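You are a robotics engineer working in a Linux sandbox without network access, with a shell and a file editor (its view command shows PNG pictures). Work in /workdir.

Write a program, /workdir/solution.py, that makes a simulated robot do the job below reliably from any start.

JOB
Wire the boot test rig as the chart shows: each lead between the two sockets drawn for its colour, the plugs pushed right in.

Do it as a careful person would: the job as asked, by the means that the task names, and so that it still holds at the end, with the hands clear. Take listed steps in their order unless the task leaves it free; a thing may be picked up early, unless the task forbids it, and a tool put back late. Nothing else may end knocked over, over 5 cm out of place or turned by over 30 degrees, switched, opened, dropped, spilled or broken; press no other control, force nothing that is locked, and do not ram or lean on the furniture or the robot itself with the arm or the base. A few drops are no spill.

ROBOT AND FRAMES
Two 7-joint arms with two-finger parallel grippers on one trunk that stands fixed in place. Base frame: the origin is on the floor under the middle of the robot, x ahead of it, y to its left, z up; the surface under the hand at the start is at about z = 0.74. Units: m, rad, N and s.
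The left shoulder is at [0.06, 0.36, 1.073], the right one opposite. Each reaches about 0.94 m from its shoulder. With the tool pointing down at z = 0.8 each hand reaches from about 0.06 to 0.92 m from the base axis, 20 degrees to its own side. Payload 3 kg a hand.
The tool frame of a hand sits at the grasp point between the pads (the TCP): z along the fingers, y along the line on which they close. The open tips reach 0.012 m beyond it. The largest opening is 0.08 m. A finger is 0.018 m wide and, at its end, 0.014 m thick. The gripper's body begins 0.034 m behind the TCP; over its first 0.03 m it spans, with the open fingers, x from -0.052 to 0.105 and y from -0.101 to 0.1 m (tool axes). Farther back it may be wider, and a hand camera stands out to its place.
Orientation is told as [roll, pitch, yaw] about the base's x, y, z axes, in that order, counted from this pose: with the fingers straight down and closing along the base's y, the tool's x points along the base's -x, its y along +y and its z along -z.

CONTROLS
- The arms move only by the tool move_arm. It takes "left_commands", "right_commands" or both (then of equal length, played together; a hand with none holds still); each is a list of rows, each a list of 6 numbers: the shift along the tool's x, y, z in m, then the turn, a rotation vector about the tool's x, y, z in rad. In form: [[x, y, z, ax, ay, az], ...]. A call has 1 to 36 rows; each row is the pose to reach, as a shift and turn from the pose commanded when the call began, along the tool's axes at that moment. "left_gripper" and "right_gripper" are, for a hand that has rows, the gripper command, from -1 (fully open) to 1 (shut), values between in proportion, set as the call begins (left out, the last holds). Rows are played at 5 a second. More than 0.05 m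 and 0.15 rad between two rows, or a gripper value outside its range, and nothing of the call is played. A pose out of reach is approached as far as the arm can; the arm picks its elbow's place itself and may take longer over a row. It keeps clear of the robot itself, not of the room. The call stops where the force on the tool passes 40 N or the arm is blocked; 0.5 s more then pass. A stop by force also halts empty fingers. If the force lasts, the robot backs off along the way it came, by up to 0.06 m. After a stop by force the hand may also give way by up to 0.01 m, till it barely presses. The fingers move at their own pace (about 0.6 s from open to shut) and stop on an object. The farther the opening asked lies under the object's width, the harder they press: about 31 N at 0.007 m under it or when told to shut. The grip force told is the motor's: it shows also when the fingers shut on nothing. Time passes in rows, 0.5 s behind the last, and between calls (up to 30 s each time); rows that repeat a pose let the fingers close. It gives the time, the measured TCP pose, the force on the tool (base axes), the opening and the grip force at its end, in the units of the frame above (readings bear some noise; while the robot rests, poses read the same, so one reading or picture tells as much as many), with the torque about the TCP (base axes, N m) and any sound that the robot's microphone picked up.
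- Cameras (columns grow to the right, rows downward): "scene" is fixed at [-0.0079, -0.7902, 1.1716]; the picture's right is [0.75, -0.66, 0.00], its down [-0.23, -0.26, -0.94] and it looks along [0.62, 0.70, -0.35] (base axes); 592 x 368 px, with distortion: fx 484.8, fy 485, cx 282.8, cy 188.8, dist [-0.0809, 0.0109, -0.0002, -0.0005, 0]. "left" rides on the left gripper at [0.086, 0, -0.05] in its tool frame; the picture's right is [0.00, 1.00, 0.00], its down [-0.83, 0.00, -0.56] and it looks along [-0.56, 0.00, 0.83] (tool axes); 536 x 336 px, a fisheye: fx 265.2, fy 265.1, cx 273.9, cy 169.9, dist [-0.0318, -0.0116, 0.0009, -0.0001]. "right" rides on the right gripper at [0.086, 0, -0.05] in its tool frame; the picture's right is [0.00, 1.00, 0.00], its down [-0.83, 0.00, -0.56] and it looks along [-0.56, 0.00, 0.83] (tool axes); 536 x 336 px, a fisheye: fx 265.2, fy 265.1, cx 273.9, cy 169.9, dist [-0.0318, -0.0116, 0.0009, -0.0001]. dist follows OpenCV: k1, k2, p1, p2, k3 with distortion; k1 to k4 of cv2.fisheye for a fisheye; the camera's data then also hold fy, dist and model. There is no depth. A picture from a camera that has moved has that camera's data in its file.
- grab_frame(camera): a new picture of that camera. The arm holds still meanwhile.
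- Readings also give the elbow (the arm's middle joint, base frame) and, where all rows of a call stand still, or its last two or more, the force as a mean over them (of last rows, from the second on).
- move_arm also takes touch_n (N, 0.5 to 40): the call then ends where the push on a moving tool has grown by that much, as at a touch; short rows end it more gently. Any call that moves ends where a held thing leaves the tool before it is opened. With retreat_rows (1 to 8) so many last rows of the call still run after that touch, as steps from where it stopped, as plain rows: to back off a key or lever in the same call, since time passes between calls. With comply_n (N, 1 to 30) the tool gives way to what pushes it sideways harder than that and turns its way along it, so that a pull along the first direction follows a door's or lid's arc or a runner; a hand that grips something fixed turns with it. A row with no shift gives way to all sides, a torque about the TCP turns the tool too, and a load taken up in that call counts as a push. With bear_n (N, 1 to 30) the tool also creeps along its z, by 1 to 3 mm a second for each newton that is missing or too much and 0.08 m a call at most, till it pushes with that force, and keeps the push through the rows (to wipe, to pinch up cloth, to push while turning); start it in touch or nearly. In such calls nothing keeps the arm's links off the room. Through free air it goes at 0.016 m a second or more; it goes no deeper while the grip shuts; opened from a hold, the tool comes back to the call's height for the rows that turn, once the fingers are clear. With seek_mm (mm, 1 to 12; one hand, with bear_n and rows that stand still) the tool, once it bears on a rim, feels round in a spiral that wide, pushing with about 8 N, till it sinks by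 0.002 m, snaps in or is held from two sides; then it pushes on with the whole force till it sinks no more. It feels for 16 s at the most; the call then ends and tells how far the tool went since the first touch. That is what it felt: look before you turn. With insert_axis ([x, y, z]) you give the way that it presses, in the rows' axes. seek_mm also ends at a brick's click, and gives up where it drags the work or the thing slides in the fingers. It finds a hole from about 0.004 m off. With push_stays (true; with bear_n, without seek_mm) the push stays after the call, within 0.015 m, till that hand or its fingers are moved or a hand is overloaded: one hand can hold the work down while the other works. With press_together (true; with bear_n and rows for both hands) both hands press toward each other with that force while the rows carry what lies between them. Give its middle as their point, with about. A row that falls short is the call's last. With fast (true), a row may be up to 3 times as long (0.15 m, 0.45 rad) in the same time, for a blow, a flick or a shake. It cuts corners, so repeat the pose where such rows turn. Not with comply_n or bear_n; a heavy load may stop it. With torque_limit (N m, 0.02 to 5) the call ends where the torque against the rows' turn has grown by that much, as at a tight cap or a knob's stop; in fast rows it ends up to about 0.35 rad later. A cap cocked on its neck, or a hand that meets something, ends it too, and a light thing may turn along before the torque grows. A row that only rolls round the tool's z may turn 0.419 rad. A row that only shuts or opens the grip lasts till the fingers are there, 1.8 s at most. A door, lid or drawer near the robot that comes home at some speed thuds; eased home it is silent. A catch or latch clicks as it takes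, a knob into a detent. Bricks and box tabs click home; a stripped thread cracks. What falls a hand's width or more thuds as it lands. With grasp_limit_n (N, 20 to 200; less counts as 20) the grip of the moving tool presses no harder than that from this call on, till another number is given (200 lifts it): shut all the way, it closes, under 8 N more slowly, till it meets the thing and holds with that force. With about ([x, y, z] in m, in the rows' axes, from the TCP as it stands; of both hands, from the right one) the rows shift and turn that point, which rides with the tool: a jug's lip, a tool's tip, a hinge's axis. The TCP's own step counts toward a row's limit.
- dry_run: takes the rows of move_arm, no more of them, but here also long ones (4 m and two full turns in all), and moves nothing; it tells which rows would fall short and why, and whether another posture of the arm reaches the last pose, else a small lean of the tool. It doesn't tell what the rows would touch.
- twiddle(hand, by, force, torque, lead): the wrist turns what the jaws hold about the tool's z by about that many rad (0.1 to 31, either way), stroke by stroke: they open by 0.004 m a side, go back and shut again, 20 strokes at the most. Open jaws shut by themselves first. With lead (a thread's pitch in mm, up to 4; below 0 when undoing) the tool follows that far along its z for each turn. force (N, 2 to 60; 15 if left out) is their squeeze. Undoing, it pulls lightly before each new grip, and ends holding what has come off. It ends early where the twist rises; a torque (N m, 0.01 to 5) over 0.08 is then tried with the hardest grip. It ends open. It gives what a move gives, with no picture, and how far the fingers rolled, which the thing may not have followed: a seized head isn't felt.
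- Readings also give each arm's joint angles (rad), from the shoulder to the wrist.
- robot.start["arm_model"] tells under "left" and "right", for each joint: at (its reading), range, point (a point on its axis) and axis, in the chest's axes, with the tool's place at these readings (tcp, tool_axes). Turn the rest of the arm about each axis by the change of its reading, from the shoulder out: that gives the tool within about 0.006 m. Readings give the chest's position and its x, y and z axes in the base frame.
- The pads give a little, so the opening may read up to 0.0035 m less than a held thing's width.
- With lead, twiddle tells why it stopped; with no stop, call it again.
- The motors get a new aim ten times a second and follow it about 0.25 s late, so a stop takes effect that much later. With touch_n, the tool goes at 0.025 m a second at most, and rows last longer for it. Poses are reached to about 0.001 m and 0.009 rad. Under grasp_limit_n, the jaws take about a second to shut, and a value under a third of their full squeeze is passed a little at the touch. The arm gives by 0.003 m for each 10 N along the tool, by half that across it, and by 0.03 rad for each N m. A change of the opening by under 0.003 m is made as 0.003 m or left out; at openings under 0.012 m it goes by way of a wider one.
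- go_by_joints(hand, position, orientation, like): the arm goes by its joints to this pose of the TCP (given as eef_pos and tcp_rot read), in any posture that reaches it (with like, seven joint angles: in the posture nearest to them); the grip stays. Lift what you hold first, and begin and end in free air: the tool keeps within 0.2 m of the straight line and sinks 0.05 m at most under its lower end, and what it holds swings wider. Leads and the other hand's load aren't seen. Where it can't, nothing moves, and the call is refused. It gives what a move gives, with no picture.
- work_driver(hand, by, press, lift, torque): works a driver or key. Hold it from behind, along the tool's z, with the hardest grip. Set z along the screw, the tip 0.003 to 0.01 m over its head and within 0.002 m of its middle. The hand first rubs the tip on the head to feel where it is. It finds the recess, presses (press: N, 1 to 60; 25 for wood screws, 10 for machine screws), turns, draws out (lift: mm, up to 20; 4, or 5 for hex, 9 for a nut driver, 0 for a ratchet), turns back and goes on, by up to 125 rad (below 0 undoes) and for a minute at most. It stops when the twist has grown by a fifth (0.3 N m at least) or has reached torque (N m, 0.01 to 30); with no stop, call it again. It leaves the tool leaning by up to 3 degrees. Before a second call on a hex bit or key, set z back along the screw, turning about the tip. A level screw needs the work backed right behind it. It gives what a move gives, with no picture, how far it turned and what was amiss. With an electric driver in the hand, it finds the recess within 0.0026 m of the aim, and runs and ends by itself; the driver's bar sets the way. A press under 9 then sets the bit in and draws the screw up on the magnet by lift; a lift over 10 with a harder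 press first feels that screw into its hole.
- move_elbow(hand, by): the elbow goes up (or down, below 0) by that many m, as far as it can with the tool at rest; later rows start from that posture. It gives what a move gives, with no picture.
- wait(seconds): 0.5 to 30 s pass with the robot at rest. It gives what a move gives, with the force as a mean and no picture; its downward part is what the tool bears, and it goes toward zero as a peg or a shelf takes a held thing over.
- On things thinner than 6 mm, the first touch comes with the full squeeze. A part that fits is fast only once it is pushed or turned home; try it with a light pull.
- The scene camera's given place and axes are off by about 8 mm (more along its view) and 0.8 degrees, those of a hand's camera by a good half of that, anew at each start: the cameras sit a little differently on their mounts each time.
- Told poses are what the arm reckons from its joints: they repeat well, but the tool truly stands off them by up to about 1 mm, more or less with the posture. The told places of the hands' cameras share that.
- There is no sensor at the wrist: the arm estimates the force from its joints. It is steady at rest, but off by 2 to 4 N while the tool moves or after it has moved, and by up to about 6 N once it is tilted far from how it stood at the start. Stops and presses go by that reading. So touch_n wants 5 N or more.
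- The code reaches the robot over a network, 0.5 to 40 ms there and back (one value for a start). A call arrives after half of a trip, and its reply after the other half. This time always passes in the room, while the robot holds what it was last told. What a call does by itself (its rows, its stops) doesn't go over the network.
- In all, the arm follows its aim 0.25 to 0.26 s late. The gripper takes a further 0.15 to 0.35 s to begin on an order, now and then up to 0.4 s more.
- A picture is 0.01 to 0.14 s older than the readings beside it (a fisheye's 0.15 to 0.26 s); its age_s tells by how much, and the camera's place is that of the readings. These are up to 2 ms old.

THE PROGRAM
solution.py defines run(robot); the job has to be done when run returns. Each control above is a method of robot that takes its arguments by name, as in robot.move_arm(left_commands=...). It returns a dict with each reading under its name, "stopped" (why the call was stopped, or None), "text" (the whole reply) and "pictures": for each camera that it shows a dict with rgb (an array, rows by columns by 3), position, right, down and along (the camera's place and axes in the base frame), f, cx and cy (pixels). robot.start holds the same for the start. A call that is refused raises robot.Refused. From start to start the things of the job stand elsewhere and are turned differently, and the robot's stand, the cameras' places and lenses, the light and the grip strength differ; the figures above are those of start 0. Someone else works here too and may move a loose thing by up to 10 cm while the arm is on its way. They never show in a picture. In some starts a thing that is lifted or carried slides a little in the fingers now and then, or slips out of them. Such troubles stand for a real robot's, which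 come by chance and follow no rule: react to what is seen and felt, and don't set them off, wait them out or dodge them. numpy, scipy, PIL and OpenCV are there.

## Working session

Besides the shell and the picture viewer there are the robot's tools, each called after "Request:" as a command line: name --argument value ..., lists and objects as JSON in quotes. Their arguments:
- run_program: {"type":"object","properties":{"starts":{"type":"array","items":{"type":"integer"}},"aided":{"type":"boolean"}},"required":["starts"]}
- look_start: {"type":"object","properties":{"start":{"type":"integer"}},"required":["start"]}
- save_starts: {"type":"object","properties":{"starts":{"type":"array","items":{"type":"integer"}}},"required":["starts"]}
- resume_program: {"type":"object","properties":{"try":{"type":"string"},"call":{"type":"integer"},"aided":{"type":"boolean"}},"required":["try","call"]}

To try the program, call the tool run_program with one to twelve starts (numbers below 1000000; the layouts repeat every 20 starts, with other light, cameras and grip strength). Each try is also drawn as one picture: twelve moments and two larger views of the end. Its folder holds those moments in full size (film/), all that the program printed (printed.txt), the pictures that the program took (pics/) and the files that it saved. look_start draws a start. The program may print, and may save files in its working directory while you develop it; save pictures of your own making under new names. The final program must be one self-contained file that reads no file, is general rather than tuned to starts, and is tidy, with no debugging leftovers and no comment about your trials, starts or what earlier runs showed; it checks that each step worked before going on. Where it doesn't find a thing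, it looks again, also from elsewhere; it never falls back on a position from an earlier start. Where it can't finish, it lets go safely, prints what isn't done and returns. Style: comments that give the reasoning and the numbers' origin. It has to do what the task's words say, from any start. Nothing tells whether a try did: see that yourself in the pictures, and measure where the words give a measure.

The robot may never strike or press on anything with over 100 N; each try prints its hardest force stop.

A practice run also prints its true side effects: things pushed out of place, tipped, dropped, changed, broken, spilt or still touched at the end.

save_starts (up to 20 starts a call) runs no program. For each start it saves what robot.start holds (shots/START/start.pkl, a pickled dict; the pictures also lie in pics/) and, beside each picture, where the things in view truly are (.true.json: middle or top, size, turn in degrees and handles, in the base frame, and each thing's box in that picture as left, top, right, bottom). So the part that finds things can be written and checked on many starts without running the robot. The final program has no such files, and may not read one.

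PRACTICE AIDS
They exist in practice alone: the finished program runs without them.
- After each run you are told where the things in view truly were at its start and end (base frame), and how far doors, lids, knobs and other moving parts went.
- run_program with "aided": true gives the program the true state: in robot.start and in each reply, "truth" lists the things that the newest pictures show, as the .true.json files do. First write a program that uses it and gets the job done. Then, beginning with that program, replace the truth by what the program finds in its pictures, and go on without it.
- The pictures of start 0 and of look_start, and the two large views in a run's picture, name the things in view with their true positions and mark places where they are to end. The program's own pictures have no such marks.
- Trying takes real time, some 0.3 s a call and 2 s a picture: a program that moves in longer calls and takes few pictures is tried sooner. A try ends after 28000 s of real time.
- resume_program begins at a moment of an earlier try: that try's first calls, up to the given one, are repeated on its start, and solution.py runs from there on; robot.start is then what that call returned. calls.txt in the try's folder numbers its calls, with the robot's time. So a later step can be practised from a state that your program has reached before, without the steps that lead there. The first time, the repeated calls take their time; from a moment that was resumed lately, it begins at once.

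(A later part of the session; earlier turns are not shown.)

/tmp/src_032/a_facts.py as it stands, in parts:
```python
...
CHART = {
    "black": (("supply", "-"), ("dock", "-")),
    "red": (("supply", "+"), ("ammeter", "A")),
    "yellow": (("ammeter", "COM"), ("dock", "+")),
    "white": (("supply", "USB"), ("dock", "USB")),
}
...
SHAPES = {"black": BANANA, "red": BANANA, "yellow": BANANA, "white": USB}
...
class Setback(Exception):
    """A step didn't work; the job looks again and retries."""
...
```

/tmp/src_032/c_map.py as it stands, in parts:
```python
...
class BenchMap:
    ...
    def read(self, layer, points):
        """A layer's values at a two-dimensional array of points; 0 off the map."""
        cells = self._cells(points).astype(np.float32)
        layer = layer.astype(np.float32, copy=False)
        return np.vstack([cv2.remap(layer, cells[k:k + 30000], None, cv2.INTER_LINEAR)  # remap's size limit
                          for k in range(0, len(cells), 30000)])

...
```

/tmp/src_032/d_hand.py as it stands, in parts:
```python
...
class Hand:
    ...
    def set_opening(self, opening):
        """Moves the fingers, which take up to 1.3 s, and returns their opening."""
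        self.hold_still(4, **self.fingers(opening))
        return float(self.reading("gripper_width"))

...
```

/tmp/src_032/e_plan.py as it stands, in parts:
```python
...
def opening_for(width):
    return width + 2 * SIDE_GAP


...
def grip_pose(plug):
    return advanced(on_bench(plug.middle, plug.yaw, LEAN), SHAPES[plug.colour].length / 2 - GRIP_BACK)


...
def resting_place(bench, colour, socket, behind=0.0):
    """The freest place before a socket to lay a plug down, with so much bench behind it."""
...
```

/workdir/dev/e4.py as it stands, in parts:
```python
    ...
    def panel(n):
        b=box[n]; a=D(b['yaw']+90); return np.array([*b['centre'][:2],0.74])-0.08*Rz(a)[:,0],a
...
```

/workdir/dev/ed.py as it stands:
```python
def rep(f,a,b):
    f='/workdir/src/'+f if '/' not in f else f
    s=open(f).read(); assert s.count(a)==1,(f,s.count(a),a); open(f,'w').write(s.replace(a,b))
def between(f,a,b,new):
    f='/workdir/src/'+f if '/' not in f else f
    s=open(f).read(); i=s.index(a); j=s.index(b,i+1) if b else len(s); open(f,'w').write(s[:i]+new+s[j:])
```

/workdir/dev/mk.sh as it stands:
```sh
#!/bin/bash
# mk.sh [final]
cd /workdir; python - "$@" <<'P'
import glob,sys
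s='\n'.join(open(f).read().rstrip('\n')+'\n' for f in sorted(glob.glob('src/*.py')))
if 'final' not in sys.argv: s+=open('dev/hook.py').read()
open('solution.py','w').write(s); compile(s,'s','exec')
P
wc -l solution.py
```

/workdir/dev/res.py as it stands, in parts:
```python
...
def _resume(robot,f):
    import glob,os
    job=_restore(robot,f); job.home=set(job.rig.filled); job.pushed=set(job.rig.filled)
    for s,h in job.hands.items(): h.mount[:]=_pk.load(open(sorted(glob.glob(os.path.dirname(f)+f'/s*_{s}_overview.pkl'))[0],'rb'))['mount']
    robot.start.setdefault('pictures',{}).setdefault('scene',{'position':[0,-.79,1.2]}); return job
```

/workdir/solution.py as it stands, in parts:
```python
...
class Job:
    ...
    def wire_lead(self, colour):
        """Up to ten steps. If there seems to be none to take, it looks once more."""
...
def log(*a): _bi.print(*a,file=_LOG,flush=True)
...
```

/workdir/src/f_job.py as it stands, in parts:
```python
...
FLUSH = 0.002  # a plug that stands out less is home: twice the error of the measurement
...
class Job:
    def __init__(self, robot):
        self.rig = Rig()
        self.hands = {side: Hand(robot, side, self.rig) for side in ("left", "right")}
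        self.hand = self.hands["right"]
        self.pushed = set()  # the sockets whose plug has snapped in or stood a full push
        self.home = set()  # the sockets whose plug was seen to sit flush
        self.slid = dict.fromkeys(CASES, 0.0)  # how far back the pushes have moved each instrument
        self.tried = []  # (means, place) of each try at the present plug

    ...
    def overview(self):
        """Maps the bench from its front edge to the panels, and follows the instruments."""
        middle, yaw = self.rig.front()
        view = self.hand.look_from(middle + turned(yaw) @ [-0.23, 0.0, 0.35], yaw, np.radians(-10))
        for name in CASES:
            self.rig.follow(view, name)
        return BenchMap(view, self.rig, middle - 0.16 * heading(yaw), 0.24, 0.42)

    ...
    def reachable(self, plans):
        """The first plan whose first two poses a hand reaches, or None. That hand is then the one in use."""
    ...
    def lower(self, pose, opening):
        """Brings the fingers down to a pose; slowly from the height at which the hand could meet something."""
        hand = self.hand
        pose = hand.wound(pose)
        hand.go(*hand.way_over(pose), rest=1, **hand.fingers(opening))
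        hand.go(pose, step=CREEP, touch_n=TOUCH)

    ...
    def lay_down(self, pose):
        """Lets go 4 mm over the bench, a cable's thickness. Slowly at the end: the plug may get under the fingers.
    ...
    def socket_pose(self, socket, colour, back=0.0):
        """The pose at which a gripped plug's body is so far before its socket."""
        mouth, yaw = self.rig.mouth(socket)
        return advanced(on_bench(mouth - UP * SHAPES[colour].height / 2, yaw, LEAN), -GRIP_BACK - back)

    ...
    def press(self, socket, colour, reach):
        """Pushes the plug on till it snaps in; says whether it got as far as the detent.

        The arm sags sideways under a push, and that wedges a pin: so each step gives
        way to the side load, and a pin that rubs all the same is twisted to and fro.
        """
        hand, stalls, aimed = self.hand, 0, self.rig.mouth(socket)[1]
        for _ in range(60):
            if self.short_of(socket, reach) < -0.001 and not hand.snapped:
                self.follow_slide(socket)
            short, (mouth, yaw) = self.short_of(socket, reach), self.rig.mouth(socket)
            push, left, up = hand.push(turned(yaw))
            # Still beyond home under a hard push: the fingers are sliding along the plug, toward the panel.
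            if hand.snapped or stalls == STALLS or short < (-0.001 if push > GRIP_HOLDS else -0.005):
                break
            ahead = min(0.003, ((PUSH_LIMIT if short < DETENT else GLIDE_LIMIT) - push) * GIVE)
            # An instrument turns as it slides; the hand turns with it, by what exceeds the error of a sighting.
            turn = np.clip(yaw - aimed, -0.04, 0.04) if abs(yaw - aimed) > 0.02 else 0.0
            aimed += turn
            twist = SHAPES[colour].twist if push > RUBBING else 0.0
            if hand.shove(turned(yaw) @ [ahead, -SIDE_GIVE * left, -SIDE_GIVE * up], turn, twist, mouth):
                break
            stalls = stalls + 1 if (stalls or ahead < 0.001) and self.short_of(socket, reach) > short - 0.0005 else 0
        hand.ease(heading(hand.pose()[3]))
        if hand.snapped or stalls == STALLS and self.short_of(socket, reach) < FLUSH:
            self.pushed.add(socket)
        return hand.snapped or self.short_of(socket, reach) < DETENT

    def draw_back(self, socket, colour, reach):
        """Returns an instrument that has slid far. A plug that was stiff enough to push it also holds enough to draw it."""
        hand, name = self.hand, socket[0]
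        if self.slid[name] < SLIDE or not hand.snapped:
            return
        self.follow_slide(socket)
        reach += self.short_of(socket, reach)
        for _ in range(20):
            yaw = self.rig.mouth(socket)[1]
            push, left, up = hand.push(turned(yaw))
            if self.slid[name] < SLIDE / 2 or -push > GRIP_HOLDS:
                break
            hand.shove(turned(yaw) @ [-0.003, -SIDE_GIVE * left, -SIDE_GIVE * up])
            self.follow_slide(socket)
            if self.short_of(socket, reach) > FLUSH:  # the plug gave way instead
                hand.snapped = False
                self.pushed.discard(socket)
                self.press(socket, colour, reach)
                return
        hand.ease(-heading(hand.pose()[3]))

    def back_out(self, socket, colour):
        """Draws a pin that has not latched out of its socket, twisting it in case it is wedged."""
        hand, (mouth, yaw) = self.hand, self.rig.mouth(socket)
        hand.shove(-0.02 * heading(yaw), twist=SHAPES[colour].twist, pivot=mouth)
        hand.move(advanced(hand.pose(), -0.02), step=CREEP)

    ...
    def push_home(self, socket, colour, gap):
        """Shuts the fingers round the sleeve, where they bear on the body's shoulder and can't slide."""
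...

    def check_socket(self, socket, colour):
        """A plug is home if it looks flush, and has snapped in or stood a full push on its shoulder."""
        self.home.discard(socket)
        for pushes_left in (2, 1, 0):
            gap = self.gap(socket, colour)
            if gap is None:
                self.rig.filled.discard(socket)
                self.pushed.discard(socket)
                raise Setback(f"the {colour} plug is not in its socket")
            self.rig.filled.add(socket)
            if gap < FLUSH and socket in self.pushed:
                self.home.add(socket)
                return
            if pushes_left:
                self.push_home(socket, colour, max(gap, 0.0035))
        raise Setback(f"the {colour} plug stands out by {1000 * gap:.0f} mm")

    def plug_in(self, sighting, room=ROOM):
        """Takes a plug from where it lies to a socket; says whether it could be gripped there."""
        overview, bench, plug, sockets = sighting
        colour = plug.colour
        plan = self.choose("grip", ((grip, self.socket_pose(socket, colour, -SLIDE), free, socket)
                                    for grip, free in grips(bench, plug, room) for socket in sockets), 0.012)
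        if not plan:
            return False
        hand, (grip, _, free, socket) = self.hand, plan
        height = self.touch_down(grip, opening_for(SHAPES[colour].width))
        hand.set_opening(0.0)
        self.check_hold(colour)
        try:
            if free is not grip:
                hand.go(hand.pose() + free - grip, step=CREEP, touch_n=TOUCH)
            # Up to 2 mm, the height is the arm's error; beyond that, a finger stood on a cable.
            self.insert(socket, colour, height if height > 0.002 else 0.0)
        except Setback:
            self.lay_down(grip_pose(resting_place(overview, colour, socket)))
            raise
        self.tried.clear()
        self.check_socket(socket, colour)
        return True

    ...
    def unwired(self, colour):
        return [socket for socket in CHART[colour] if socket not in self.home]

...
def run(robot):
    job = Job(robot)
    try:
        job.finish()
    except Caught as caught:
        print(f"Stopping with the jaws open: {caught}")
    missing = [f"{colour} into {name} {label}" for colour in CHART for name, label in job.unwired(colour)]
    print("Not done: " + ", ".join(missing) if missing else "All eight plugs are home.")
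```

```bash
cd /workdir && cat src/e_plan.py; cat dev/res.py; cat dev/hook.py; tail -40 solution.py
```

```text
# ----------------------------------------------------------------------------
# Where the fingers can go.
# ----------------------------------------------------------------------------

HAND_GAP = 0.006  # hand to instrument: three times the error of their poses
ROOM = 0.001  # finger to another lead: one cell of the map
CABLE_WIDTH = 0.004
NECK = 0.072  # so much of a pinched cable is stiff enough to carry its plug ahead of it

# way: in which the lead runs toward its pin there; behind: how far that is from the plug's middle.
Pinch = namedtuple("Pinch", "pose way width behind")


def opening_for(width):
    return width + 2 * SIDE_GAP


def on_bench(place, yaw, lean):
    """The pose with the finger tips on a place on the bench."""
    return np.r_[place + UP * tip_drop(lean), yaw, lean]


def grip_pose(plug):
    return advanced(on_bench(plug.middle, plug.yaw, LEAN), SHAPES[plug.colour].length / 2 - GRIP_BACK)


def grip_clearance(rig, plug):
    return rig.hand_clearance(grip_pose(plug), opening_for(SHAPES[plug.colour].width))


def pinch_ground(width, front=0.009):
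    """Points (ahead, left) that two open fingers stand on or sweep. Their outer 2 mm just nudge a cable aside."""
    half = opening_for(width) / 2 + FINGER_THICKNESS - 0.002
    return lattice((-0.01, front), (-half, half), step=0.002)


def nose_ground(shape):
    """The same round the part of a plug that stands out before the fingers."""
    half = shape.width / 2 + 0.005
    return lattice((0.0, shape.length / 2 + shape.pin), (-half, half), step=0.002)


def room_at(bench, plug, ground):
    """How near anything else comes to this ground round a plug."""
    return bench.read(bench.free_room(plug, 10), placed(ground, (*plug.middle[:2], plug.yaw))).min()


def lies_open(bench, plug):
    """Whether no cable lies across a plug, and the fingers keep off the other plugs, all but a corner."""
    ground = placed(pinch_ground(SHAPES[plug.colour].width), (*plug.middle[:2], plug.yaw))
    return not bench.is_crossed(plug) and bench.read(bench.other_plugs(plug), ground).mean() < 0.02


def grips(bench, plug, room):
    """(grip, pose to lift from), if the plug can be gripped. It is first drawn out from under what lies at its nose."""
    shape, grip = SHAPES[plug.colour], grip_pose(plug)
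    free = grip if room_at(bench, plug, nose_ground(shape)) >= ROOM else raised(advanced(grip, -0.03), 0.003)
    # The front halves of the leaning tips are higher than a cable.
    if (room_at(bench, plug, pinch_ground(shape.width, front=0.002)) >= room and lies_open(bench, plug)
            and all(bench.rig.hand_clearance(pose, opening_for(shape.width)) > HAND_GAP for pose in (grip, free))):
        yield grip, free


def pinches_at(rig, place, way, width, behind):
    """The pinches for which the hand has room at a place on a lead."""
    for turn, lean in ((0.0, 0.0), (np.pi, 0.0), (0.0, LEAN), (np.pi, LEAN)):
        pose = advanced(on_bench(place, way + turn, lean), -FINGER_TIP * np.sin(lean))
        if rig.hand_clearance(pose, opening_for(width)) > HAND_GAP:
            yield Pinch(pose, way, width, behind)


def body_pinches(bench, plug):
    """Pinches on a plug's body; cables beside it don't matter."""
    if lies_open(bench, plug):
        yield from pinches_at(bench.rig, plug.middle, plug.yaw, SHAPES[plug.colour].width, 0.0)


def cable_pinches(bench, plug, farthest=0.25, room=ROOM):
    """Pinches on its cable, the nearest first, from where the fingers are clear of the sleeve."""
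    for k in range(7, min(len(plug.cable) - 2, 1 + int(farthest / TRACE_STEP))):
        place, way = plug.cable[k], np.arctan2(*(plug.cable[k - 2] - plug.cable[k + 2])[1::-1])
        ground = placed(pinch_ground(CABLE_WIDTH), (*place[:2], way))
        if bench.read(bench.free_room(plug, k + 10), ground).min() >= room and bench.read(bench.open_top, ground).mean() > 0.9:
            yield from pinches_at(bench.rig, place, way, CABLE_WIDTH, k * TRACE_STEP)


def underpass_pinches(bench, plug):
    """Pinches beyond where the cable runs under other leads. Lifted from this side, it would wind round them."""
    underpass = bench.last_underpass(plug, 0.12)
    if underpass:
        yield from (pinch for pinch in cable_pinches(bench, plug, 0.2) if pinch.behind > underpass)


def blind_pinches(bench, end):
    """Pinches near where a cable goes out of sight. Its plug, hidden or hanging, is taken to be 12 cm farther on."""
    return (pinch._replace(behind=pinch.behind + 0.12) for pinch in cable_pinches(bench, end, 0.15))


def tows(overview, plug, socket, pinches):
    """(pinch, release, width) of ways to lay a plug down before its socket, or to drag it from where it lies.

    A lifted cable straightens, so its plug comes down in line with the fingers.
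    """
    for pose, way, width, behind in islice(pinches, 40):
        rest = trailing_place(overview, plug, pose, behind) if behind > NECK else resting_place(overview, plug.colour, socket, behind)
        release = np.r_[rest.middle[:2] - behind * heading(rest.yaw)[:2], pose[2], pose[3] + rest.yaw - way, pose[4]]
        if overview.rig.hand_clearance(release, FULL_OPENING) > HAND_GAP:
            yield pose, release, width


def trailing_place(bench, plug, pinch, behind):
    """The freest place, past a pinch that is so far behind a plug, to which the plug can trail after the fingers."""
    away = np.arctan2(*(pinch[:2] - plug.middle[:2])[::-1])
    far, turn = np.array([(far, turn) for far in np.linspace(0.0, 0.14, 8) for turn in np.linspace(-1.6, 1.6, 17)]).T
    ways = np.c_[np.cos(away + turn), np.sin(away + turn)]
    lands, releases = (pinch[:2] + ways * (far + trail)[:, None] for trail in (0.0, behind))
    ground = placed(lattice((-0.03, 0.03), (-0.02, 0.02), step=0.005), np.c_[lands, away + turn])
    room = bench.read(bench.free_room(plug, len(plug.cable)) * bench.bench, ground).min(1)
    # The hand has room from 11 cm before the panels on. The bench ends at 28 cm, and the plug may land 5 cm off.
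    middle, yaw = bench.rig.front()
    outs = (middle[:2] - np.array([lands, releases])) @ heading(yaw)[:2]
    trespass = abs(outs - np.clip(outs, 0.11, [[0.22], [0.26]])).max(0)
    for socket in bench.rig.filled.intersection(CHART[plug.colour]):  # 6 cm of slack stay toward a wired end
        span = np.linalg.norm(releases - bench.rig.mouth(socket)[0][:2], axis=1)
        trespass += np.maximum(span + behind + 0.06 - LEAD_LENGTHS[plug.colour], 0.0)
    best = (np.minimum(room, 0.02) - 0.006 * abs(turn) - 0.03 * far - trespass).argmax()
    return Plug(plug.colour, np.r_[lands[best], TABLE_Z], away + turn[best] + np.pi, 0.0, None)


def rakes(bench, plug):
    """(start, end) of strokes with shut fingers that draw a plug away from the panels."""
    rig = bench.rig
    yaw = rig.nearest_heading(plug.middle)
    room = bench.free_room(plug, 0)
    sole = lattice((-0.009, 0.009), (-FINGER_THICKNESS, FINGER_THICKNESS), step=0.002)
    body = plug.middle + lattice((-1, 1), step=0.2) * heading(plug.yaw) * SHAPES[plug.colour].length / 2
    # Behind the body's middle, the stroke also turns the pin toward the panels.
    for k in (3, 4, 5, 2, 6, 8, 10, 12, 0):
        for beyond in (0.020, 0.025, 0.030) if k < len(plug.cable) else ():
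            place = plug.cable[k] + beyond * heading(yaw)
            ground = placed(sole, (*place[:2], yaw))
            to_body = np.linalg.norm(ground[0][:, None] - body[:, :2], axis=2).min() - SHAPES[plug.colour].width / 2
            if min(bench.read(room, ground).min(), to_body) < 0.003:
                continue
            for lean in (0.0, LEAN):
                start = advanced(on_bench(place, yaw, lean), -FINGER_TIP * np.sin(lean))
                # Half the hand's width and 2 cm: from there a plug can be gripped at any heading.
                short = 0.121 - rig.clearance(plug.cable[k][None])
                end = advanced(start, -np.clip(short, 0.015, 0.07) - (beyond - 0.013))
                if all(rig.hand_clearance(pose, 0.0) > HAND_GAP for pose in np.linspace(start, end, 4)):
                    yield start, end


def resting_place(bench, colour, socket, behind=0.0):
    """The freest place before a socket to lay a plug down, with so much bench behind it."""
    mouth, yaw = bench.rig.mouth(socket)
    # Not far from the lead's other socket: a stretched cable rolls the plug over or pulls it back.
    midway = bench.rig.midway(colour)
    mouth = midway + np.clip(mouth - midway, -0.06, 0.06)
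    spots = np.array([(out, left, turn) for turn in np.linspace(-0.6, 0.6, 5)
                      for out, left in lattice((0.10, 0.22 - behind), (-0.15, 0.15), step=0.01)])
    poses = np.c_[placed(spots[:, :2] * [-1, 1], (*mouth[:2], yaw))[0], yaw + spots[:, 2]]
    ground = np.vstack([pinch_ground(SHAPES[colour].width), nose_ground(SHAPES[colour])])
    room = bench.read(bench.free_room() * bench.bench, placed(ground[::3], poses)).min(1)
    # Room beyond 2 cm is of no use; 10 cm of way count as much as 8 mm of it.
    worth = np.minimum(room, 0.02) - 0.08 * np.hypot(spots[:, 0] - 0.13, spots[:, 1]) - 0.004 * abs(spots[:, 2])
    for x, y, way in poses[np.argsort(-worth)]:
        plug = Plug(colour, np.array([x, y, TABLE_Z]), way, 0.0, None)
        if grip_clearance(bench.rig, plug) > 3 * HAND_GAP:
            return plug
    raise Setback("there is no place to lay the plug down")

def _restore(robot,f):
    d=_pk.load(open(f,'rb')); job=Job(robot); job.rig.__dict__.update(d['rig']); job.rig.faces={n:Face(*f) for n,f in job.rig.faces.items()}
    job.hand=job.hands[d['cam']]; job.hand.mount[:]=d['mount']; return job
def _resume(robot,f):
    import glob,os
    job=_restore(robot,f); job.home=set(job.rig.filled); job.pushed=set(job.rig.filled)
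    for s,h in job.hands.items(): h.mount[:]=_pk.load(open(sorted(glob.glob(os.path.dirname(f)+f'/s*_{s}_overview.pkl'))[0],'rb'))['mount']
    robot.start.setdefault('pictures',{}).setdefault('scene',{'position':[0,-.79,1.2]}); return job

# ================= dev hooks =================
import pickle as _pk, traceback as _tb, time as _tm, builtins as _bi
_LOG=open('log.txt','w')
def log(*a): _bi.print(*a,file=_LOG,flush=True)
def print(*a): log('PRINT',*a); _bi.print(*a) if not str(a[0]).startswith('Trying') else None
_NM={'bench supply':'supply','ammeter':'ammeter','boot dock':'dock'}
class _P:
    def __init__(s,r): s.r=r; s.start=r.start; s.Refused=r.Refused; s.n=0; s.k=0; s.truth=[]; s.t=0; s.tag=''
    def __getattr__(s,name):
        def f(**k):
            s.k+=1
            if s.t>_CAP: raise RuntimeError('dev time cap')
            try: o=getattr(s.r,name)(**k)
            except s.r.Refused as e: log('REFUSED',name,e); raise
            if name=='grab_frame':
                c=k['camera']; s.truth=o.get('truth',[]); j=_J[0]
                fn=f's{s.n:03d}_{c}_{s.tag}'; s.n+=1
                _pk.dump(dict(pic=o['pictures'][c],truth=s.truth,cam=c,mount=j.hands[c].mount.copy(),rig={k:({n:tuple(f) for n,f in v.items()} if k=='faces' else v) for k,v in j.rig.__dict__.items()},last={k:v for k,v in j.hands[c].reply.items() if k!='pictures'}),open(fn+'.pkl','wb')); log(f'  #{s.k} PIC',fn)
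                if s.tag=='insert':
                    p=j.hand.pose()
                    for t in s.truth:
                        if 'plug' in t['name'] and np.linalg.norm(t['centre']-p[:3])<0.03: log('  inhand',np.round((t['centre']-p[:3])@turned(p[3])*1000-([6.5,0,-10.7] if 'white' in t['name'] else [9.5,0,-8.7]),1),t['tilt'])
            elif name=='dry_run':
                if 'every' not in o['text']: log('  dry',o['text'][:130])
            else:
                h=k.get('hand') or('left' if 'left_commands' in k else 'right'); s.t=o['time']
                ex={a:(round(float(b),2) if isinstance(b,float) else b) for a,b in k.items() if 'commands' not in a and a not in('insert_axis','like','position','orientation')}
                log(f"  #{s.k} {s.t:.1f} {h[0]} n{len(k.get(h+'_commands',[]))} {ex or ''} p{o[h+'_eef_pos']} r{np.round(o[h+'_tcp_rot'],2).tolist()} F{o[h+'_wrist_force']} T{o[h+'_torque']} w{o[h+'_gripper_width']} {'HEARD '+str(o['heard']) if o.get('heard') else ''} {('STOP '+o['stopped'].split('; the comm')[0].replace('the force on the tool changed by as much as was asked','touch').replace('stopped in row ','').replace(' hand)',')')) if o['stopped'] else ''}")
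            return o
        return f
_CAP=1800; _J=[None]; _R=[None]
def _fmt(x):
    if isinstance(x,Plug): return f'<{x.colour} {np.round(x.middle[:2],3).tolist()} {np.degrees(x.yaw):.0f} s{x.score:.2f} n{0 if x.cable is None else len(x.cable)}{_err(x)}>'
    if isinstance(x,Hand): return x.side
    if isinstance(x,(BenchMap,View,Rig)): return ''
    if isinstance(x,np.ndarray): return str(np.round(x,3).tolist())
    if isinstance(x,(list,tuple)): return '('+' '.join(map(_fmt,x))+')'
    if isinstance(x,(float,np.floating)): return f'{x:.4f}'
    return str(x)
def _err(p):
    T=[t for t in _R[0].truth if t['name'].startswith(p.colour) and 'plug' in t['name']]
    if not T or p.cable is None: return ''
    t=min(T,key=lambda t:np.linalg.norm(t['centre']-p.middle)); d=(t['centre']-p.middle)@turned(p.yaw)*1000-[0 if p.colour=='white' else 3.5,0,0]
    return f" err {d[0]:.1f} {d[1]:.1f} z{d[2]:.1f} {(np.degrees(p.yaw)-t['yaw'])%180-90:.0f}d t{t['tilt']}"
def _tpose(n):
    for t in _R[0].truth:
        if _NM.get(t['name'])==n: a=np.radians(t['yaw']+90); return np.r_[(np.array(t['centre'])-0.08*heading(a))[:2],a]
def _wrap(o,name,pre=True,post=False,tag=False,extra=None):
    f=getattr(o,name) if not isinstance(o,dict) else o[name]
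    def g(*a,**k):
        if pre: log(name.upper(),*[_fmt(x) for x in a[1:]])
        if tag: _R[0].tag=name
        r=f(*a,**k)
        if post: log(' ',name,*([] if pre else [_fmt(x) for x in a[1:]]),'->',_fmt(r),extra(a,r) if extra else '')
        return r
    if isinstance(o,dict): o[name]=g
    else: setattr(o,name,g)
def _fe(a,r):
    rig,n=a[0],a[2]; t=_tpose(n)
    if t is None or n not in rig.poses: return f'{_LK[0]:.2f} dz {(rig.levels.get(n,0.74)-0.74)*1000:.1f}'
    d=np.r_[(t-rig.poses[n])[:2],0]@turned(t[2])*1000
    return f'{_LK[0]:.2f} dz {(rig.levels.get(n,0.74)-0.74)*1000:.1f} err {d[0]:.1f} {d[1]:.1f} {np.degrees(t[2]-rig.poses[n][2]):.1f}d'
def _ge(a,r):
    j,so,c=a; t=_tpose(so[0]); T=[t for t in _R[0].truth if t['name'].startswith(c) and 'plug' in t['name']]
    if t is None or not T: return ''
    m=panel_points(t,0.74,CASES[so[0]].marks[so[1]].right,0.034); p=min(T,key=lambda t:np.linalg.norm(t['centre']-m))
    return 'true '+str(np.round((m-p['centre'])@turned(t[2])*1000-[14.5 if c=='white' else 11.5,0,0],1).tolist())
for _n in('calibrate','overview','close_view','insert'): _wrap(Job,_n,tag=True)
for _n in('advance','push_home','lay_down','touch_down'): _wrap(Job,_n)
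_wrap(Job,'press',post=True,tag=True)
def _tac(name):
    f=getattr(Job,name)
    def g(j,s,**k):
        ks=' '.join(str(v) if isinstance(v,float) else getattr(v,'__name__',None) or str(v.keywords) for v in k.values())
        _TAG[0]=f"{name.upper()} {_fmt(s.plug)} {_fmt(s.sockets)} {ks}"
        r=f(j,s,**k)
        if not r: log('  no',name,_fmt(s.plug),ks,'clear %.3f room %.3f'%(grip_clearance(j.rig,s.plug),room_at(s.bench,s.plug,pinch_ground(SHAPES[s.plug.colour].width))))
        return r
    setattr(Job,name,g)
_TAG=['']
for _n in('plug_in','rake','tow'): _tac(_n)
_ch=Job.choose
def _nch(j,means,*a):
    r=_ch(j,means,*a)
    if r: log('FETCH '+_fmt(r[0][:2]) if means=='haul' else _TAG[0],j.hand.side,_fmt(r[3])+(' back' if r[2] is not r[0] else '') if len(r)>3 else '')
    elif means=='haul': log('FETCH none')
    return r
Job.choose=_nch
_wrap(Job,'gap',pre=False,post=True,tag=True,extra=_ge)
_wrap(globals(),'plug_gap',pre=False,post=True)
_oo=Job.order
def _no(j): r=_oo(j); log('PRINT order',*r); return r
Job.order=_no
_wrap(Job,'way_down'); _wrap(Job,'withdraw'); _wrap(Job,'draw_back',pre=False,post=True,extra=lambda a,r:_fmt(list(a[0].slid.values())))
for _n in('follow','search'): _wrap(Rig,_n,pre=False,post=True,extra=_fe)
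_wrap(Rig,'calibrate',pre=False,post=True)
_LK=[0]; _ff=Rig._fit_face
def _nf(*a): r=_ff(*a); _LK[0]=r[0]; return r
Rig._fit_face=_nf
_fi=Job.feel_in
def _nfi(j,home,shape):
    log('FEEL_IN',_fmt(home)); h=j.hand; r=_fi(j,home,shape); log('  felt',r is not None,np.round((h.pose()-home)[:3]@turned(home[3])*1000+[shape.pin*1000,0,0],1)); return r
Job.feel_in=_nfi
_oi=Job.__init__
def _ni(s,r): _oi(s,r); _J[0]=s
Job.__init__=_ni
_run=run
def run(robot):
    _R[0]=_P(robot); t0=_tm.process_time()
    try: _run(_R[0])
    except Exception: log(_tb.format_exc()); _bi.print(_tb.format_exc()[-60:])
    log('END sim',_R[0].t,'calls',_R[0].k,'cpu',round(_tm.process_time()-t0))
Job.choose=_nch
_wrap(Job,'gap',pre=False,post=True,tag=True,extra=_ge)
_wrap(globals(),'plug_gap',pre=False,post=True)
_oo=Job.order
def _no(j): r=_oo(j); log('PRINT order',*r); return r
Job.order=_no
_wrap(Job,'way_down'); _wrap(Job,'withdraw'); _wrap(Job,'draw_back',pre=False,post=True,extra=lambda a,r:_fmt(list(a[0].slid.values())))
for _n in('follow','search'): _wrap(Rig,_n,pre=False,post=True,extra=_fe)
_wrap(Rig,'calibrate',pre=False,post=True)
_LK=[0]; _ff=Rig._fit_face
def _nf(*a): r=_ff(*a); _LK[0]=r[0]; return r
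Rig._fit_face=_nf
_fi=Job.feel_in
def _nfi(j,home,shape):
    log('FEEL_IN',_fmt(home)); h=j.hand; r=_fi(j,home,shape); log('  felt',r is not None,np.round((h.pose()-home)[:3]@turned(home[3])*1000+[shape.pin*1000,0,0],1)); return r
Job.feel_in=_nfi
_oi=Job.__init__
def _ni(s,r): _oi(s,r); _J[0]=s
Job.__init__=_ni
_run=run
def run(robot):
    _R[0]=_P(robot); t0=_tm.process_time()
    try: _run(_R[0])
    except Exception: log(_tb.format_exc()); _bi.print(_tb.format_exc()[-60:])
    log('END sim',_R[0].t,'calls',_R[0].k,'cpu',round(_tm.process_time()-t0))

def _restore(robot,f):
    d=_pk.load(open(f,'rb')); job=Job(robot); job.rig.__dict__.update(d['rig']); job.rig.faces={n:Face(*f) for n,f in job.rig.faces.items()}
    job.hand=job.hands[d['cam']]; job.hand.mount[:]=d['mount']; return job
def _resume(robot,f):
    import glob,os
    job=_restore(robot,f); job.home=set(job.rig.filled); job.pushed=set(job.rig.filled)
    for s,h in job.hands.items(): h.mount[:]=_pk.load(open(sorted(glob.glob(os.path.dirname(f)+f'/s*_{s}_overview.pkl'))[0],'rb'))['mount']
    robot.start.setdefault('pictures',{}).setdefault('scene',{'position':[0,-.79,1.2]}); return job
def _run(robot):
    job=_resume(robot,'/workdir/runs/032_start29/s075_left_gap.pkl'); so=('ammeter','COM'); c='yellow'; h=job.hand
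    job.lower(job.socket_pose(so,c,0.0015),opening_for(0.012)); h.set_opening(0.0); _R[0].tag='press'
    for k in range(7):
        mouth,yaw=job.rig.mouth(so); push,left,up=h.push(turned(yaw))
        h.shove(turned(yaw)@[-0.003,-SIDE_GIVE*left,-SIDE_GIVE*up],0.0,0.12 if -push>6 else 0,mouth); job.follow_slide(so); log('X',job.short_of(so,GRIP_BACK),job.slid,_ge((job,so,c),0))
```

```bash
cd /workdir && cat > /tmp/e.py <<'EOF'
exec(open('dev/ed.py').read())
F='src/f_job.py'
rep(F,'''        self.pushed = set()  # the sockets whose plug has snapped in or stood a full push
''','''        self.pushed = set()  # the sockets whose plug has snapped in or stood a full push
        self.latched = set()  # the sockets whose plug has snapped in
        self.unplugged = []  # a socket for each time that its plug was taken out again
''')
rep(F,'''            self.pushed.add(socket)
        return hand.snapped or''','''            self.pushed.add(socket)
        if hand.snapped:
            self.latched.add(socket)
        return hand.snapped or''')
rep(F,'''                hand.snapped = False
                self.pushed.discard(socket)
                self.press(''','''                hand.snapped = False
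                self.forget(socket)
                self.press(''')
between(F,'    def check_socket(self','    def plug_in(self','''    def unplug(self, socket, colour, gap):
        """Takes a plug that has not latched out of its socket, and lays it down."""
        self.unplugged.append(socket)
        rest = grip_pose(resting_place(self.overview(), colour, socket))
        grip = self.socket_pose(socket, colour, gap)
        if not self.reachable([(grip, rest)]):
            raise Setback(f"no hand reaches the {colour} plug")
        self.lower(grip, opening_for(SHAPES[colour].width))
        self.hand.set_opening(0.0)
        self.back_out(socket, colour)
        self.lay_down(rest)

    def forget(self, socket):
        for sockets in (self.rig.filled, self.pushed, self.latched):
            sockets.discard(socket)

    def check_socket(self, socket, colour):
        """A plug is home if it has snapped in and looks flush.

        One that stands a full push without a snap may have a cable caught between it and the
        panel. It is plugged in anew, twice at the most; after that, it stays if it looks flush.
        """
        self.home.discard(socket)
        for pushes_left in (2, 1, 0):
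            gap = self.gap(socket, colour)
            if gap is None:
                self.forget(socket)
                raise Setback(f"the {colour} plug is not in its socket")
            self.rig.filled.add(socket)
            flush = gap < FLUSH and socket in self.pushed
            if flush or not pushes_left:
                break
            self.push_home(socket, colour, max(gap, 0.0035))
        if socket not in self.latched and self.unplugged.count(socket) < 2:
            self.unplug(socket, colour, gap)
            raise Setback(f"the {colour} plug did not snap in")
        if not flush:
            raise Setback(f"the {colour} plug stands out by {1000 * gap:.0f} mm")
        self.home.add(socket)

''')
rep(F,'''    missing = [f"{colour} into {name} {label}" for colour in CHART for name, label in job.unwired(colour)]
''','''    done = job.home & job.latched
    missing = [f"{colour} into {' '.join(socket)}" for colour in CHART for socket in CHART[colour] if socket not in done]
''')
EOF
cat dev/ed.py; python /tmp/e.py && sed -n '/def unplug/,/def plug_in/p' src/f_job.py | head -60
sed -i 's/job.pushed=set(job.rig.filled)/job.pushed=set(job.rig.filled); job.latched=set(job.rig.filled)/' dev/res.py
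grep -n "PRINT\|PLUG_IN\|PUSH_HOME\|HEARD\|  gap" runs/032_start29/log.txt | cut -c1-150 | tail -32
```

```text
def rep(f,a,b):
    f='/workdir/src/'+f if '/' not in f else f
    s=open(f).read(); assert s.count(a)==1,(f,s.count(a),a); open(f,'w').write(s.replace(a,b))
def between(f,a,b,new):
    f='/workdir/src/'+f if '/' not in f else f
    s=open(f).read(); i=s.index(a); j=s.index(b,i+1) if b else len(s); open(f,'w').write(s[:i]+new+s[j:])
    def unplug(self, socket, colour, gap):
        """Takes a plug that has not latched out of its socket, and lays it down."""
        self.unplugged.append(socket)
        rest = grip_pose(resting_place(self.overview(), colour, socket))
        grip = self.socket_pose(socket, colour, gap)
        if not self.reachable([(grip, rest)]):
            raise Setback(f"no hand reaches the {colour} plug")
        self.lower(grip, opening_for(SHAPES[colour].width))
        self.hand.set_opening(0.0)
        self.back_out(socket, colour)
        self.lay_down(rest)

    def forget(self, socket):
        for sockets in (self.rig.filled, self.pushed, self.latched):
            sockets.discard(socket)

    def check_socket(self, socket, colour):
        """A plug is home if it has snapped in and looks flush.

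        One that stands a full push without a snap may have a cable caught between it and the
        panel. It is plugged in anew, twice at the most; after that, it stays if it looks flush.
        """
        self.home.discard(socket)
        for pushes_left in (2, 1, 0):
            gap = self.gap(socket, colour)
            if gap is None:
                self.forget(socket)
                raise Setback(f"the {colour} plug is not in its socket")
            self.rig.filled.add(socket)
            flush = gap < FLUSH and socket in self.pushed
            if flush or not pushes_left:
                break
            self.push_home(socket, colour, max(gap, 0.0035))
        if socket not in self.latched and self.unplugged.count(socket) < 2:
            self.unplug(socket, colour, gap)
            raise Setback(f"the {colour} plug did not snap in")
        if not flush:
            raise Setback(f"the {colour} plug stands out by {1000 * gap:.0f} mm")
        self.home.add(socket)

    def plug_in(self, sighting, room=ROOM):
174:  #107 233.6 l n8  p[0.6488, 0.1472, 0.7831] r[0.0, -0.43, 0.11] F[-12.1, -2.9, 1.2] T[-0.05, -0.36, 0.1] w0.0111 HEARD snap 
186:  gap (supply -) black -> 0.0000 true [1.0, 0.2, 0.0]
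199:PLUG_IN <red [0.537, -0.03] 59 s1.14 n50 err 0.2 -0.0 z7.0 1d t86> ((supply +) (ammeter A))  right (supply +)
232:  #144 314.5 r n8  p[0.6563, 0.0712, 0.7828] r[-0.0, -0.43, 0.1] F[-13.7, -3.0, -1.5] T[-0.06, -0.17, 0.11] w0.0107 HEARD snap 
244:  gap (supply +) red -> 0.0000 true [0.9, -0.4, 0.0]
287:PLUG_IN <red [0.543, -0.003] -66 s1.12 n45 err 1.9 -1.0 z6.0 -1d t90> ((ammeter A))  right (ammeter A)
315:  #193 428.2 r n8  p[0.6599, 0.0037, 0.7832] r[-0.0, -0.43, -0.02] F[-8.9, 1.4, 1.4] T[-0.11, -0.03, 0.03] w0.0107 HEARD snap 
327:  gap (ammeter A) red -> 0.0000 true [0.2, 0.6, 0.0]
338:PLUG_IN <white [0.448, -0.122] 115 s1.13 n49 err -0.7 0.3 z4.0 -1d t90> ((supply USB) (dock USB))  right (supply USB)
367:  #224 505.0 r n8  p[0.644, 0.1842, 0.785] r[-0.0, -0.43, 0.12] F[-12.8, -1.6, 0.1] T[-0.09, -0.12, 0.01] w0.0151 HEARD snap 
379:  gap (supply USB) white -> 0.0000 true [1.0, -0.3, 0.0]
417:PLUG_IN <white [0.562, -0.088] 1 s1.13 n31 err -0.6 -1.2 z5.0 0d t87> ((dock USB))  right (dock USB)
444:  #269 620.4 r n8  p[0.6709, -0.2463, 0.785] r[-0.01, -0.43, -0.0] F[-13.0, -0.8, 2.0] T[-0.04, -0.06, 0.17] w0.0152 HEARD snap 
456:  gap (dock USB) white -> 0.0000 true [0.5, 0.0, -1.0]
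501:PLUG_IN <yellow [0.48, 0.137] -110 s1.19 n50 err 0.3 -0.0 z7.0 -2d t82> ((dock +) (ammeter COM))  left (dock +)
536:  #327 774.1 l n8  p[0.671, -0.1596, 0.781] r[0.01, -0.54, -0.01] F[-17.7, 1.7, -0.9] T[-0.27, -0.35, 0.12] w0.0111 HEARD snap 
548:  gap (dock +) yellow -> -0.0010 true [-1.5, -0.0, 0.0]
623:PLUG_IN <yellow [0.509, -0.042] -91 s1.16 n50 err 0.5 -0.7 z6.0 -1d t92> ((ammeter COM)) 0.0 left (ammeter COM) back
678:  gap (ammeter COM) yellow -> 0.0020 true [2.5, 0.0, 0.0]
679:PUSH_HOME (ammeter COM) yellow 0.0035
703:  gap (ammeter COM) yellow -> 0.0010 true [1.5, 0.0, 0.0]
704:PUSH_HOME (ammeter COM) yellow 0.0035
731:  gap (ammeter COM) yellow -> 0.0015 true [1.5, 0.0, 0.0]
736:  gap (dock -) black -> -0.0005 true [-0.5, 0.0, 0.0]
741:  gap (supply -) black -> 0.0005 true [1.0, 0.2, 0.0]
746:  gap (ammeter A) red -> 0.0005 true [0.5, 0.0, 0.0]
751:  gap (supply +) red -> 0.0010 true [0.9, -0.4, 0.0]
756:  gap (dock +) yellow -> -0.0005 true [-1.5, -0.0, 0.0]
761:  gap (ammeter COM) yellow -> 0.0015 true [1.5, 0.0, 0.0]
767:  gap (dock USB) white -> 0.0015 true [0.5, 1.0, 0.0]
772:  gap (supply USB) white -> 0.0010 true [1.1, 0.7, 0.0]
776:PRINT All eight plugs are home.
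```

```bash
cd /workdir && dev/mk.sh && cat dev/res.py >> solution.py && cat >> solution.py <<'EOF'
def _run(robot):
    global _CAP; _CAP=2500
    job=_resume(robot,'/workdir/runs/032_start29/s075_left_gap.pkl'); so=('ammeter','COM')
    job.home.discard(so); job.latched.discard(so); job.pushed.add(so); job.rig.filled.add(so)
    job.wire_lead('yellow'); log('PRINT',job.unwired('yellow'),so in job.latched)
EOF
ls runs | tail -3; grep -n "s075_left_gap" runs/032_start29/log.txt
```

```text
1809 solution.py
032_start36
032_start38
033_start29
728:  #447 PIC s075_left_gap
```

Request:
resume_program --try "032_start29" --call 447 --aided true

```text
start 29: the program ran to its end; ended at 1552 s after 191 calls; force stops 1, the hardest at 40 N; side effects: none; picture: runs/034_start29/film.png
truly, at the start (base frame, m): black lead middle [0.571, 0.272, 0.743]; black test plug middle [0.545, 0.102, 0.746], turned -1.0 degrees; black test plug middle [0.593, 0.102, 0.746], turned 0.0 degrees; red lead middle [0.503, -0.144, 0.747]; red test plug middle [0.538, -0.028, 0.747], turned -31.0 degrees; red test plug middle [0.584, -0.034, 0.746], turned -30.0 degrees; yellow lead middle [0.498, 0.098, 0.743]; yellow test plug middle [0.438, -0.017, 0.746], turned -17.0 degrees; yellow test plug middle [0.484, -0.031, 0.746], turned -17.0 degrees; white lead middle [0.536, -0.271, 0.742]; white data plug middle [0.448, -0.123, 0.744], turned 26.0 degrees; white data plug middle [0.485, -0.117, 0.744], turned 19.0 degrees; boot dock middle [0.771, -0.203, 0.774], turned -90.0 degrees; bench supply middle [0.75, 0.139, 0.787], turned -84.0 degrees; ammeter middle [0.762, -0.04, 0.782], turned -91.0 degrees
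truly, at the end (base frame, m): black lead middle [0.486, 0.005, 0.752]; black test plug middle [0.61, -0.157, 0.774], turned 77.0 degrees; black test plug middle [0.657, 0.147, 0.774], turned 96.0 degrees; red lead middle [0.606, -0.029, 0.765]; red test plug middle [0.665, 0.072, 0.774], turned -84.0 degrees; red test plug middle [0.674, 0.005, 0.774], turned 89.0 degrees; yellow lead middle [0.505, -0.02, 0.758]; yellow test plug middle [0.62, -0.115, 0.774], turned 75.0 degrees; yellow test plug middle [0.527, -0.035, 0.746], turned 63.0 degrees; white lead middle [0.5, -0.003, 0.751]; white data plug middle [0.65, 0.184, 0.774], turned -81.0 degrees; white data plug middle [0.596, -0.2, 0.774], turned -102.0 degrees; boot dock middle [0.698, -0.18, 0.774], turned -103.0 degrees; ammeter middle [0.765, -0.038, 0.782], turned -91.0 degrees; bench supply middle [0.751, 0.138, 0.787], turned -84.0 degrees
```

```bash
cd /workdir && cat dev/brief.sh; dev/brief.sh runs/034_start29 | cut -c1-190 | head -90
```

```text
#!/bin/bash
# brief.sh dir [from to]
grep -E "^(PRINT|PLUG_IN|RAKE|TOW|WAY_DOWN|FETCH|PUSH_HOME|END|REFUSED|  gap|  felt F)|HEARD|follow.*False|STOP.*(passed|blocked|left the|seek|sank|felt)" $1/log.txt | sed -E 's/p\[.*F\[[^]]*\]//; s/stopped in row//; s/the force on the tool passed its limit at/LIMIT/; s/\(the readings.*//; s/ err [^>]*>/>/; s/PRINT Trying again:/!/; s/ \(\(.*\)\)//; s/ 0\.001 / /; s/the force on the tool changed.*/touch/; s/_pinches//; s/..farthest.: 0.07./neck/; s/ 0\.0(04|12|16)0$//' | awk '/^  gap/{split($0,a,"-> "); v=a[2]+0; if(a[2]!~/^None/ && v<0.002)next} /HEARD snap/{printf " +snap@%s",$2; next} {printf "\n%s",substr($0,1,100)} END{print ""}' | sed -n "${2:-1},${3:-50}p"

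! the yellow plug did not snap in
  gap (ammeter COM) yellow -> None true [-1.5, 118.0, 0.0]
! the yellow plug is not in its socket
PLUG_IN <yellow [0.575, -0.07] -9 s0.96 n19>  left (ammeter COM) back
WAY_DOWN 0.7547
! the left hand stopped:  17 (left hand): touch
TOW <yellow [0.521, -0.017] -8 s0.92 n20> body left 
! a finger came down on something thicker than a cable
TOW <yellow [0.524, -0.016] -11 s0.92 n21> neck} left 
TOW <yellow [0.59, 0.029] 10 s1.02 n22> body left 
PLUG_IN <yellow [0.482, -0.012] -5 s0.99 n22>  left (ammeter COM) back
  #127 1358.5 l n8   T[-0.38, -0.49, -0.11] w0.0111  STOP 8 (left): LIMIT 40 N 
! the yellow plug did not go into its socket
TOW <yellow [0.562, 0.048] 25 s0.87 n50> underpass left 
WAY_DOWN 0.7520
TOW <yellow [0.421, 0.001] 158 s1.11 n36> body left 
PLUG_IN <yellow [0.528, -0.035] -28 s1.02 n20> 0.0 left (ammeter COM) back
WAY_DOWN 0.7547
! the left hand stopped:  5 (left hand): touch
PRINT [('ammeter', 'COM')] False
END sim 1552.3 calls 191 cpu 18
```

View /workdir/runs/034_start29/film.png

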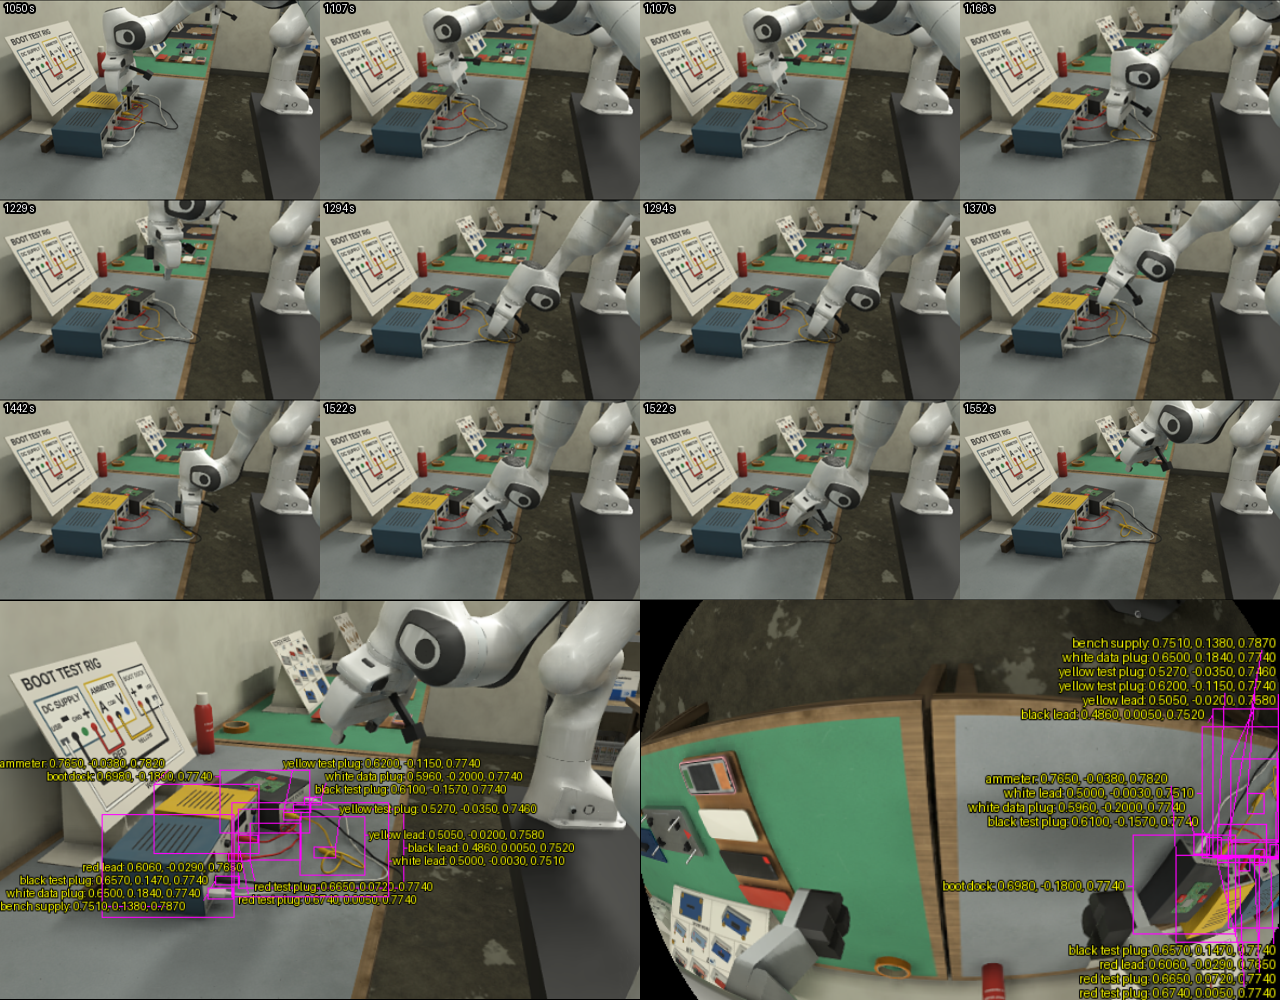

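```bash
cd /workdir && ls runs/034_start29/*.pkl | xargs -n1 basename | tr '\n' ' '; cat dev/ov.py dev/seq.py; grep -n "follow.*dock" runs/034_start29/log.txt | cut -c1-100 | head -20
```

```text
s000_left_gap.pkl s001_left_overview.pkl s002_left_gap.pkl s003_left_gap.pkl s004_left_gap.pkl s005_left_overview.pkl s006_left_close_view.pkl s007_left_overview.pkl s008_left_close_view.pkl s009_left_overview.pkl s010_left_close_view.pkl s011_left_overview.pkl s012_left_close_view.pkl s013_left_overview.pkl s014_left_close_view.pkl s015_left_insert.pkl s016_left_insert.pkl s017_left_overview.pkl s018_left_close_view.pkl s019_left_close_view.pkl s020_left_overview.pkl s021_left_close_view.pkl s022_left_overview.pkl s023_left_close_view.pkl # ov.py out cols scale pkl... : rectified overviews
exec(open('/workdir/dev/lib.py').read()); ims=[]; n=int(sys.argv[2]); sc=float(sys.argv[3])
for f in sys.argv[4:]:
    d,rig,b=bmap(f); t=cv2.resize(b.im[::-1,::-1][30:420,40:800],None,fx=sc,fy=sc,interpolation=cv2.INTER_AREA); cv2.putText(t,f.split('start')[-1][:7],(4,16),0,0.5,(0,255,0),1); ims.append(t)
ims+=[ims[0]*0]*(-len(ims)%n); cv2.imwrite(sys.argv[1],np.vstack([np.hstack(ims[k:k+n]) for k in range(0,len(ims),n)]))
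# seq.py out dir pattern [max] : the last close view before each log line that matches
exec(open('/workdir/dev/lib.py').read()); import re
out,pat=sys.argv[1],sys.argv[2]; ims=[]
for dr in sys.argv[4:]:
    L=open(dr+'/log.txt').read().split('\n')
    for i,l in enumerate(L):
        if re.search(pat,l):
            xy=np.array(eval(re.search(r'(\[[^]]*\])',l).group(1)))[:2]
            c=[(np.linalg.norm(np.array(eval(m[11:]))[:2]-xy),k) for k,m in enumerate(L[:i]) if m.startswith('CLOSE_VIEW')][-3:]; k=min(c[::-1],key=lambda c:round(c[0],2))[1]
            f=next(m.split()[-1] for m in L[k:] if 'PIC' in m); d,rig,b=bmap(f'{dr}/{f}.pkl')
            td=next((m for m in L[i:i+3] if m.startswith('TOUCH_DOWN')),None)
            im=cv2.resize(b.im,None,fx=2,fy=2,interpolation=cv2.INTER_CUBIC)
            if td:
                p=np.array(eval(td[11:td.index(']')+1])); o=float(td[td.index("]")+1:].split()[0]); p=advanced(p,FINGER_TIP*np.sin(p[4]))
                for s in (1,-1): cv2.polylines(im,[np.rint(2*b._cells(placed(np.array([(-.009,s*o/2),(.009,s*o/2),(.009,s*(o/2+.014)),(-.009,s*(o/2+.014))]),(*p[:2],p[3]))[0])+.5).astype(np.int32)],True,(0,255,0),1)
            c=2*b._cells(np.r_[xy,0]); t=cv2.getRectSubPix(im,(300,300),(float(c[0]),float(c[1])))[::-1,::-1].copy(); cv2.putText(t,dr.split('t')[-1]+' '+f[:4]+' '+l[:4],(4,16),0,0.5,(0,255,0),1); ims.append(t)
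ims=ims[:int(sys.argv[3])]; n=min(5,len(ims)); ims+=[ims[0]*0]*(-len(ims)%n)
cv2.imwrite(out,np.vstack([np.hstack(ims[k:k+n]) for k in range(0,len(ims),n)]))
12:  follow  dock -> True 0.71 dz 0.4 err -0.6 -1.0 0.1d
48:  follow  dock -> True 0.71 dz 0.3 err 0.0 -1.4 0.2d
78:  follow  dock -> True 0.75 dz -0.5 err -0.4 -1.0 0.1d
100:  follow  dock -> True 0.75 dz -0.5 err -0.4 -0.9 0.1d
128:  follow  dock -> True 0.75 dz -0.1 err 0.1 -1.3 0.1d
155:  follow  dock -> True 0.75 dz -0.0 err -0.1 -1.1 0.1d
227:  follow  dock -> True 0.76 dz -0.1 err -0.8 -1.8 0.3d
260:  follow  dock -> True 0.76 dz -0.0 err -0.3 -1.3 0.3d
288:  follow  dock -> True 0.76 dz -0.2 err -0.8 -1.6 0.3d
```

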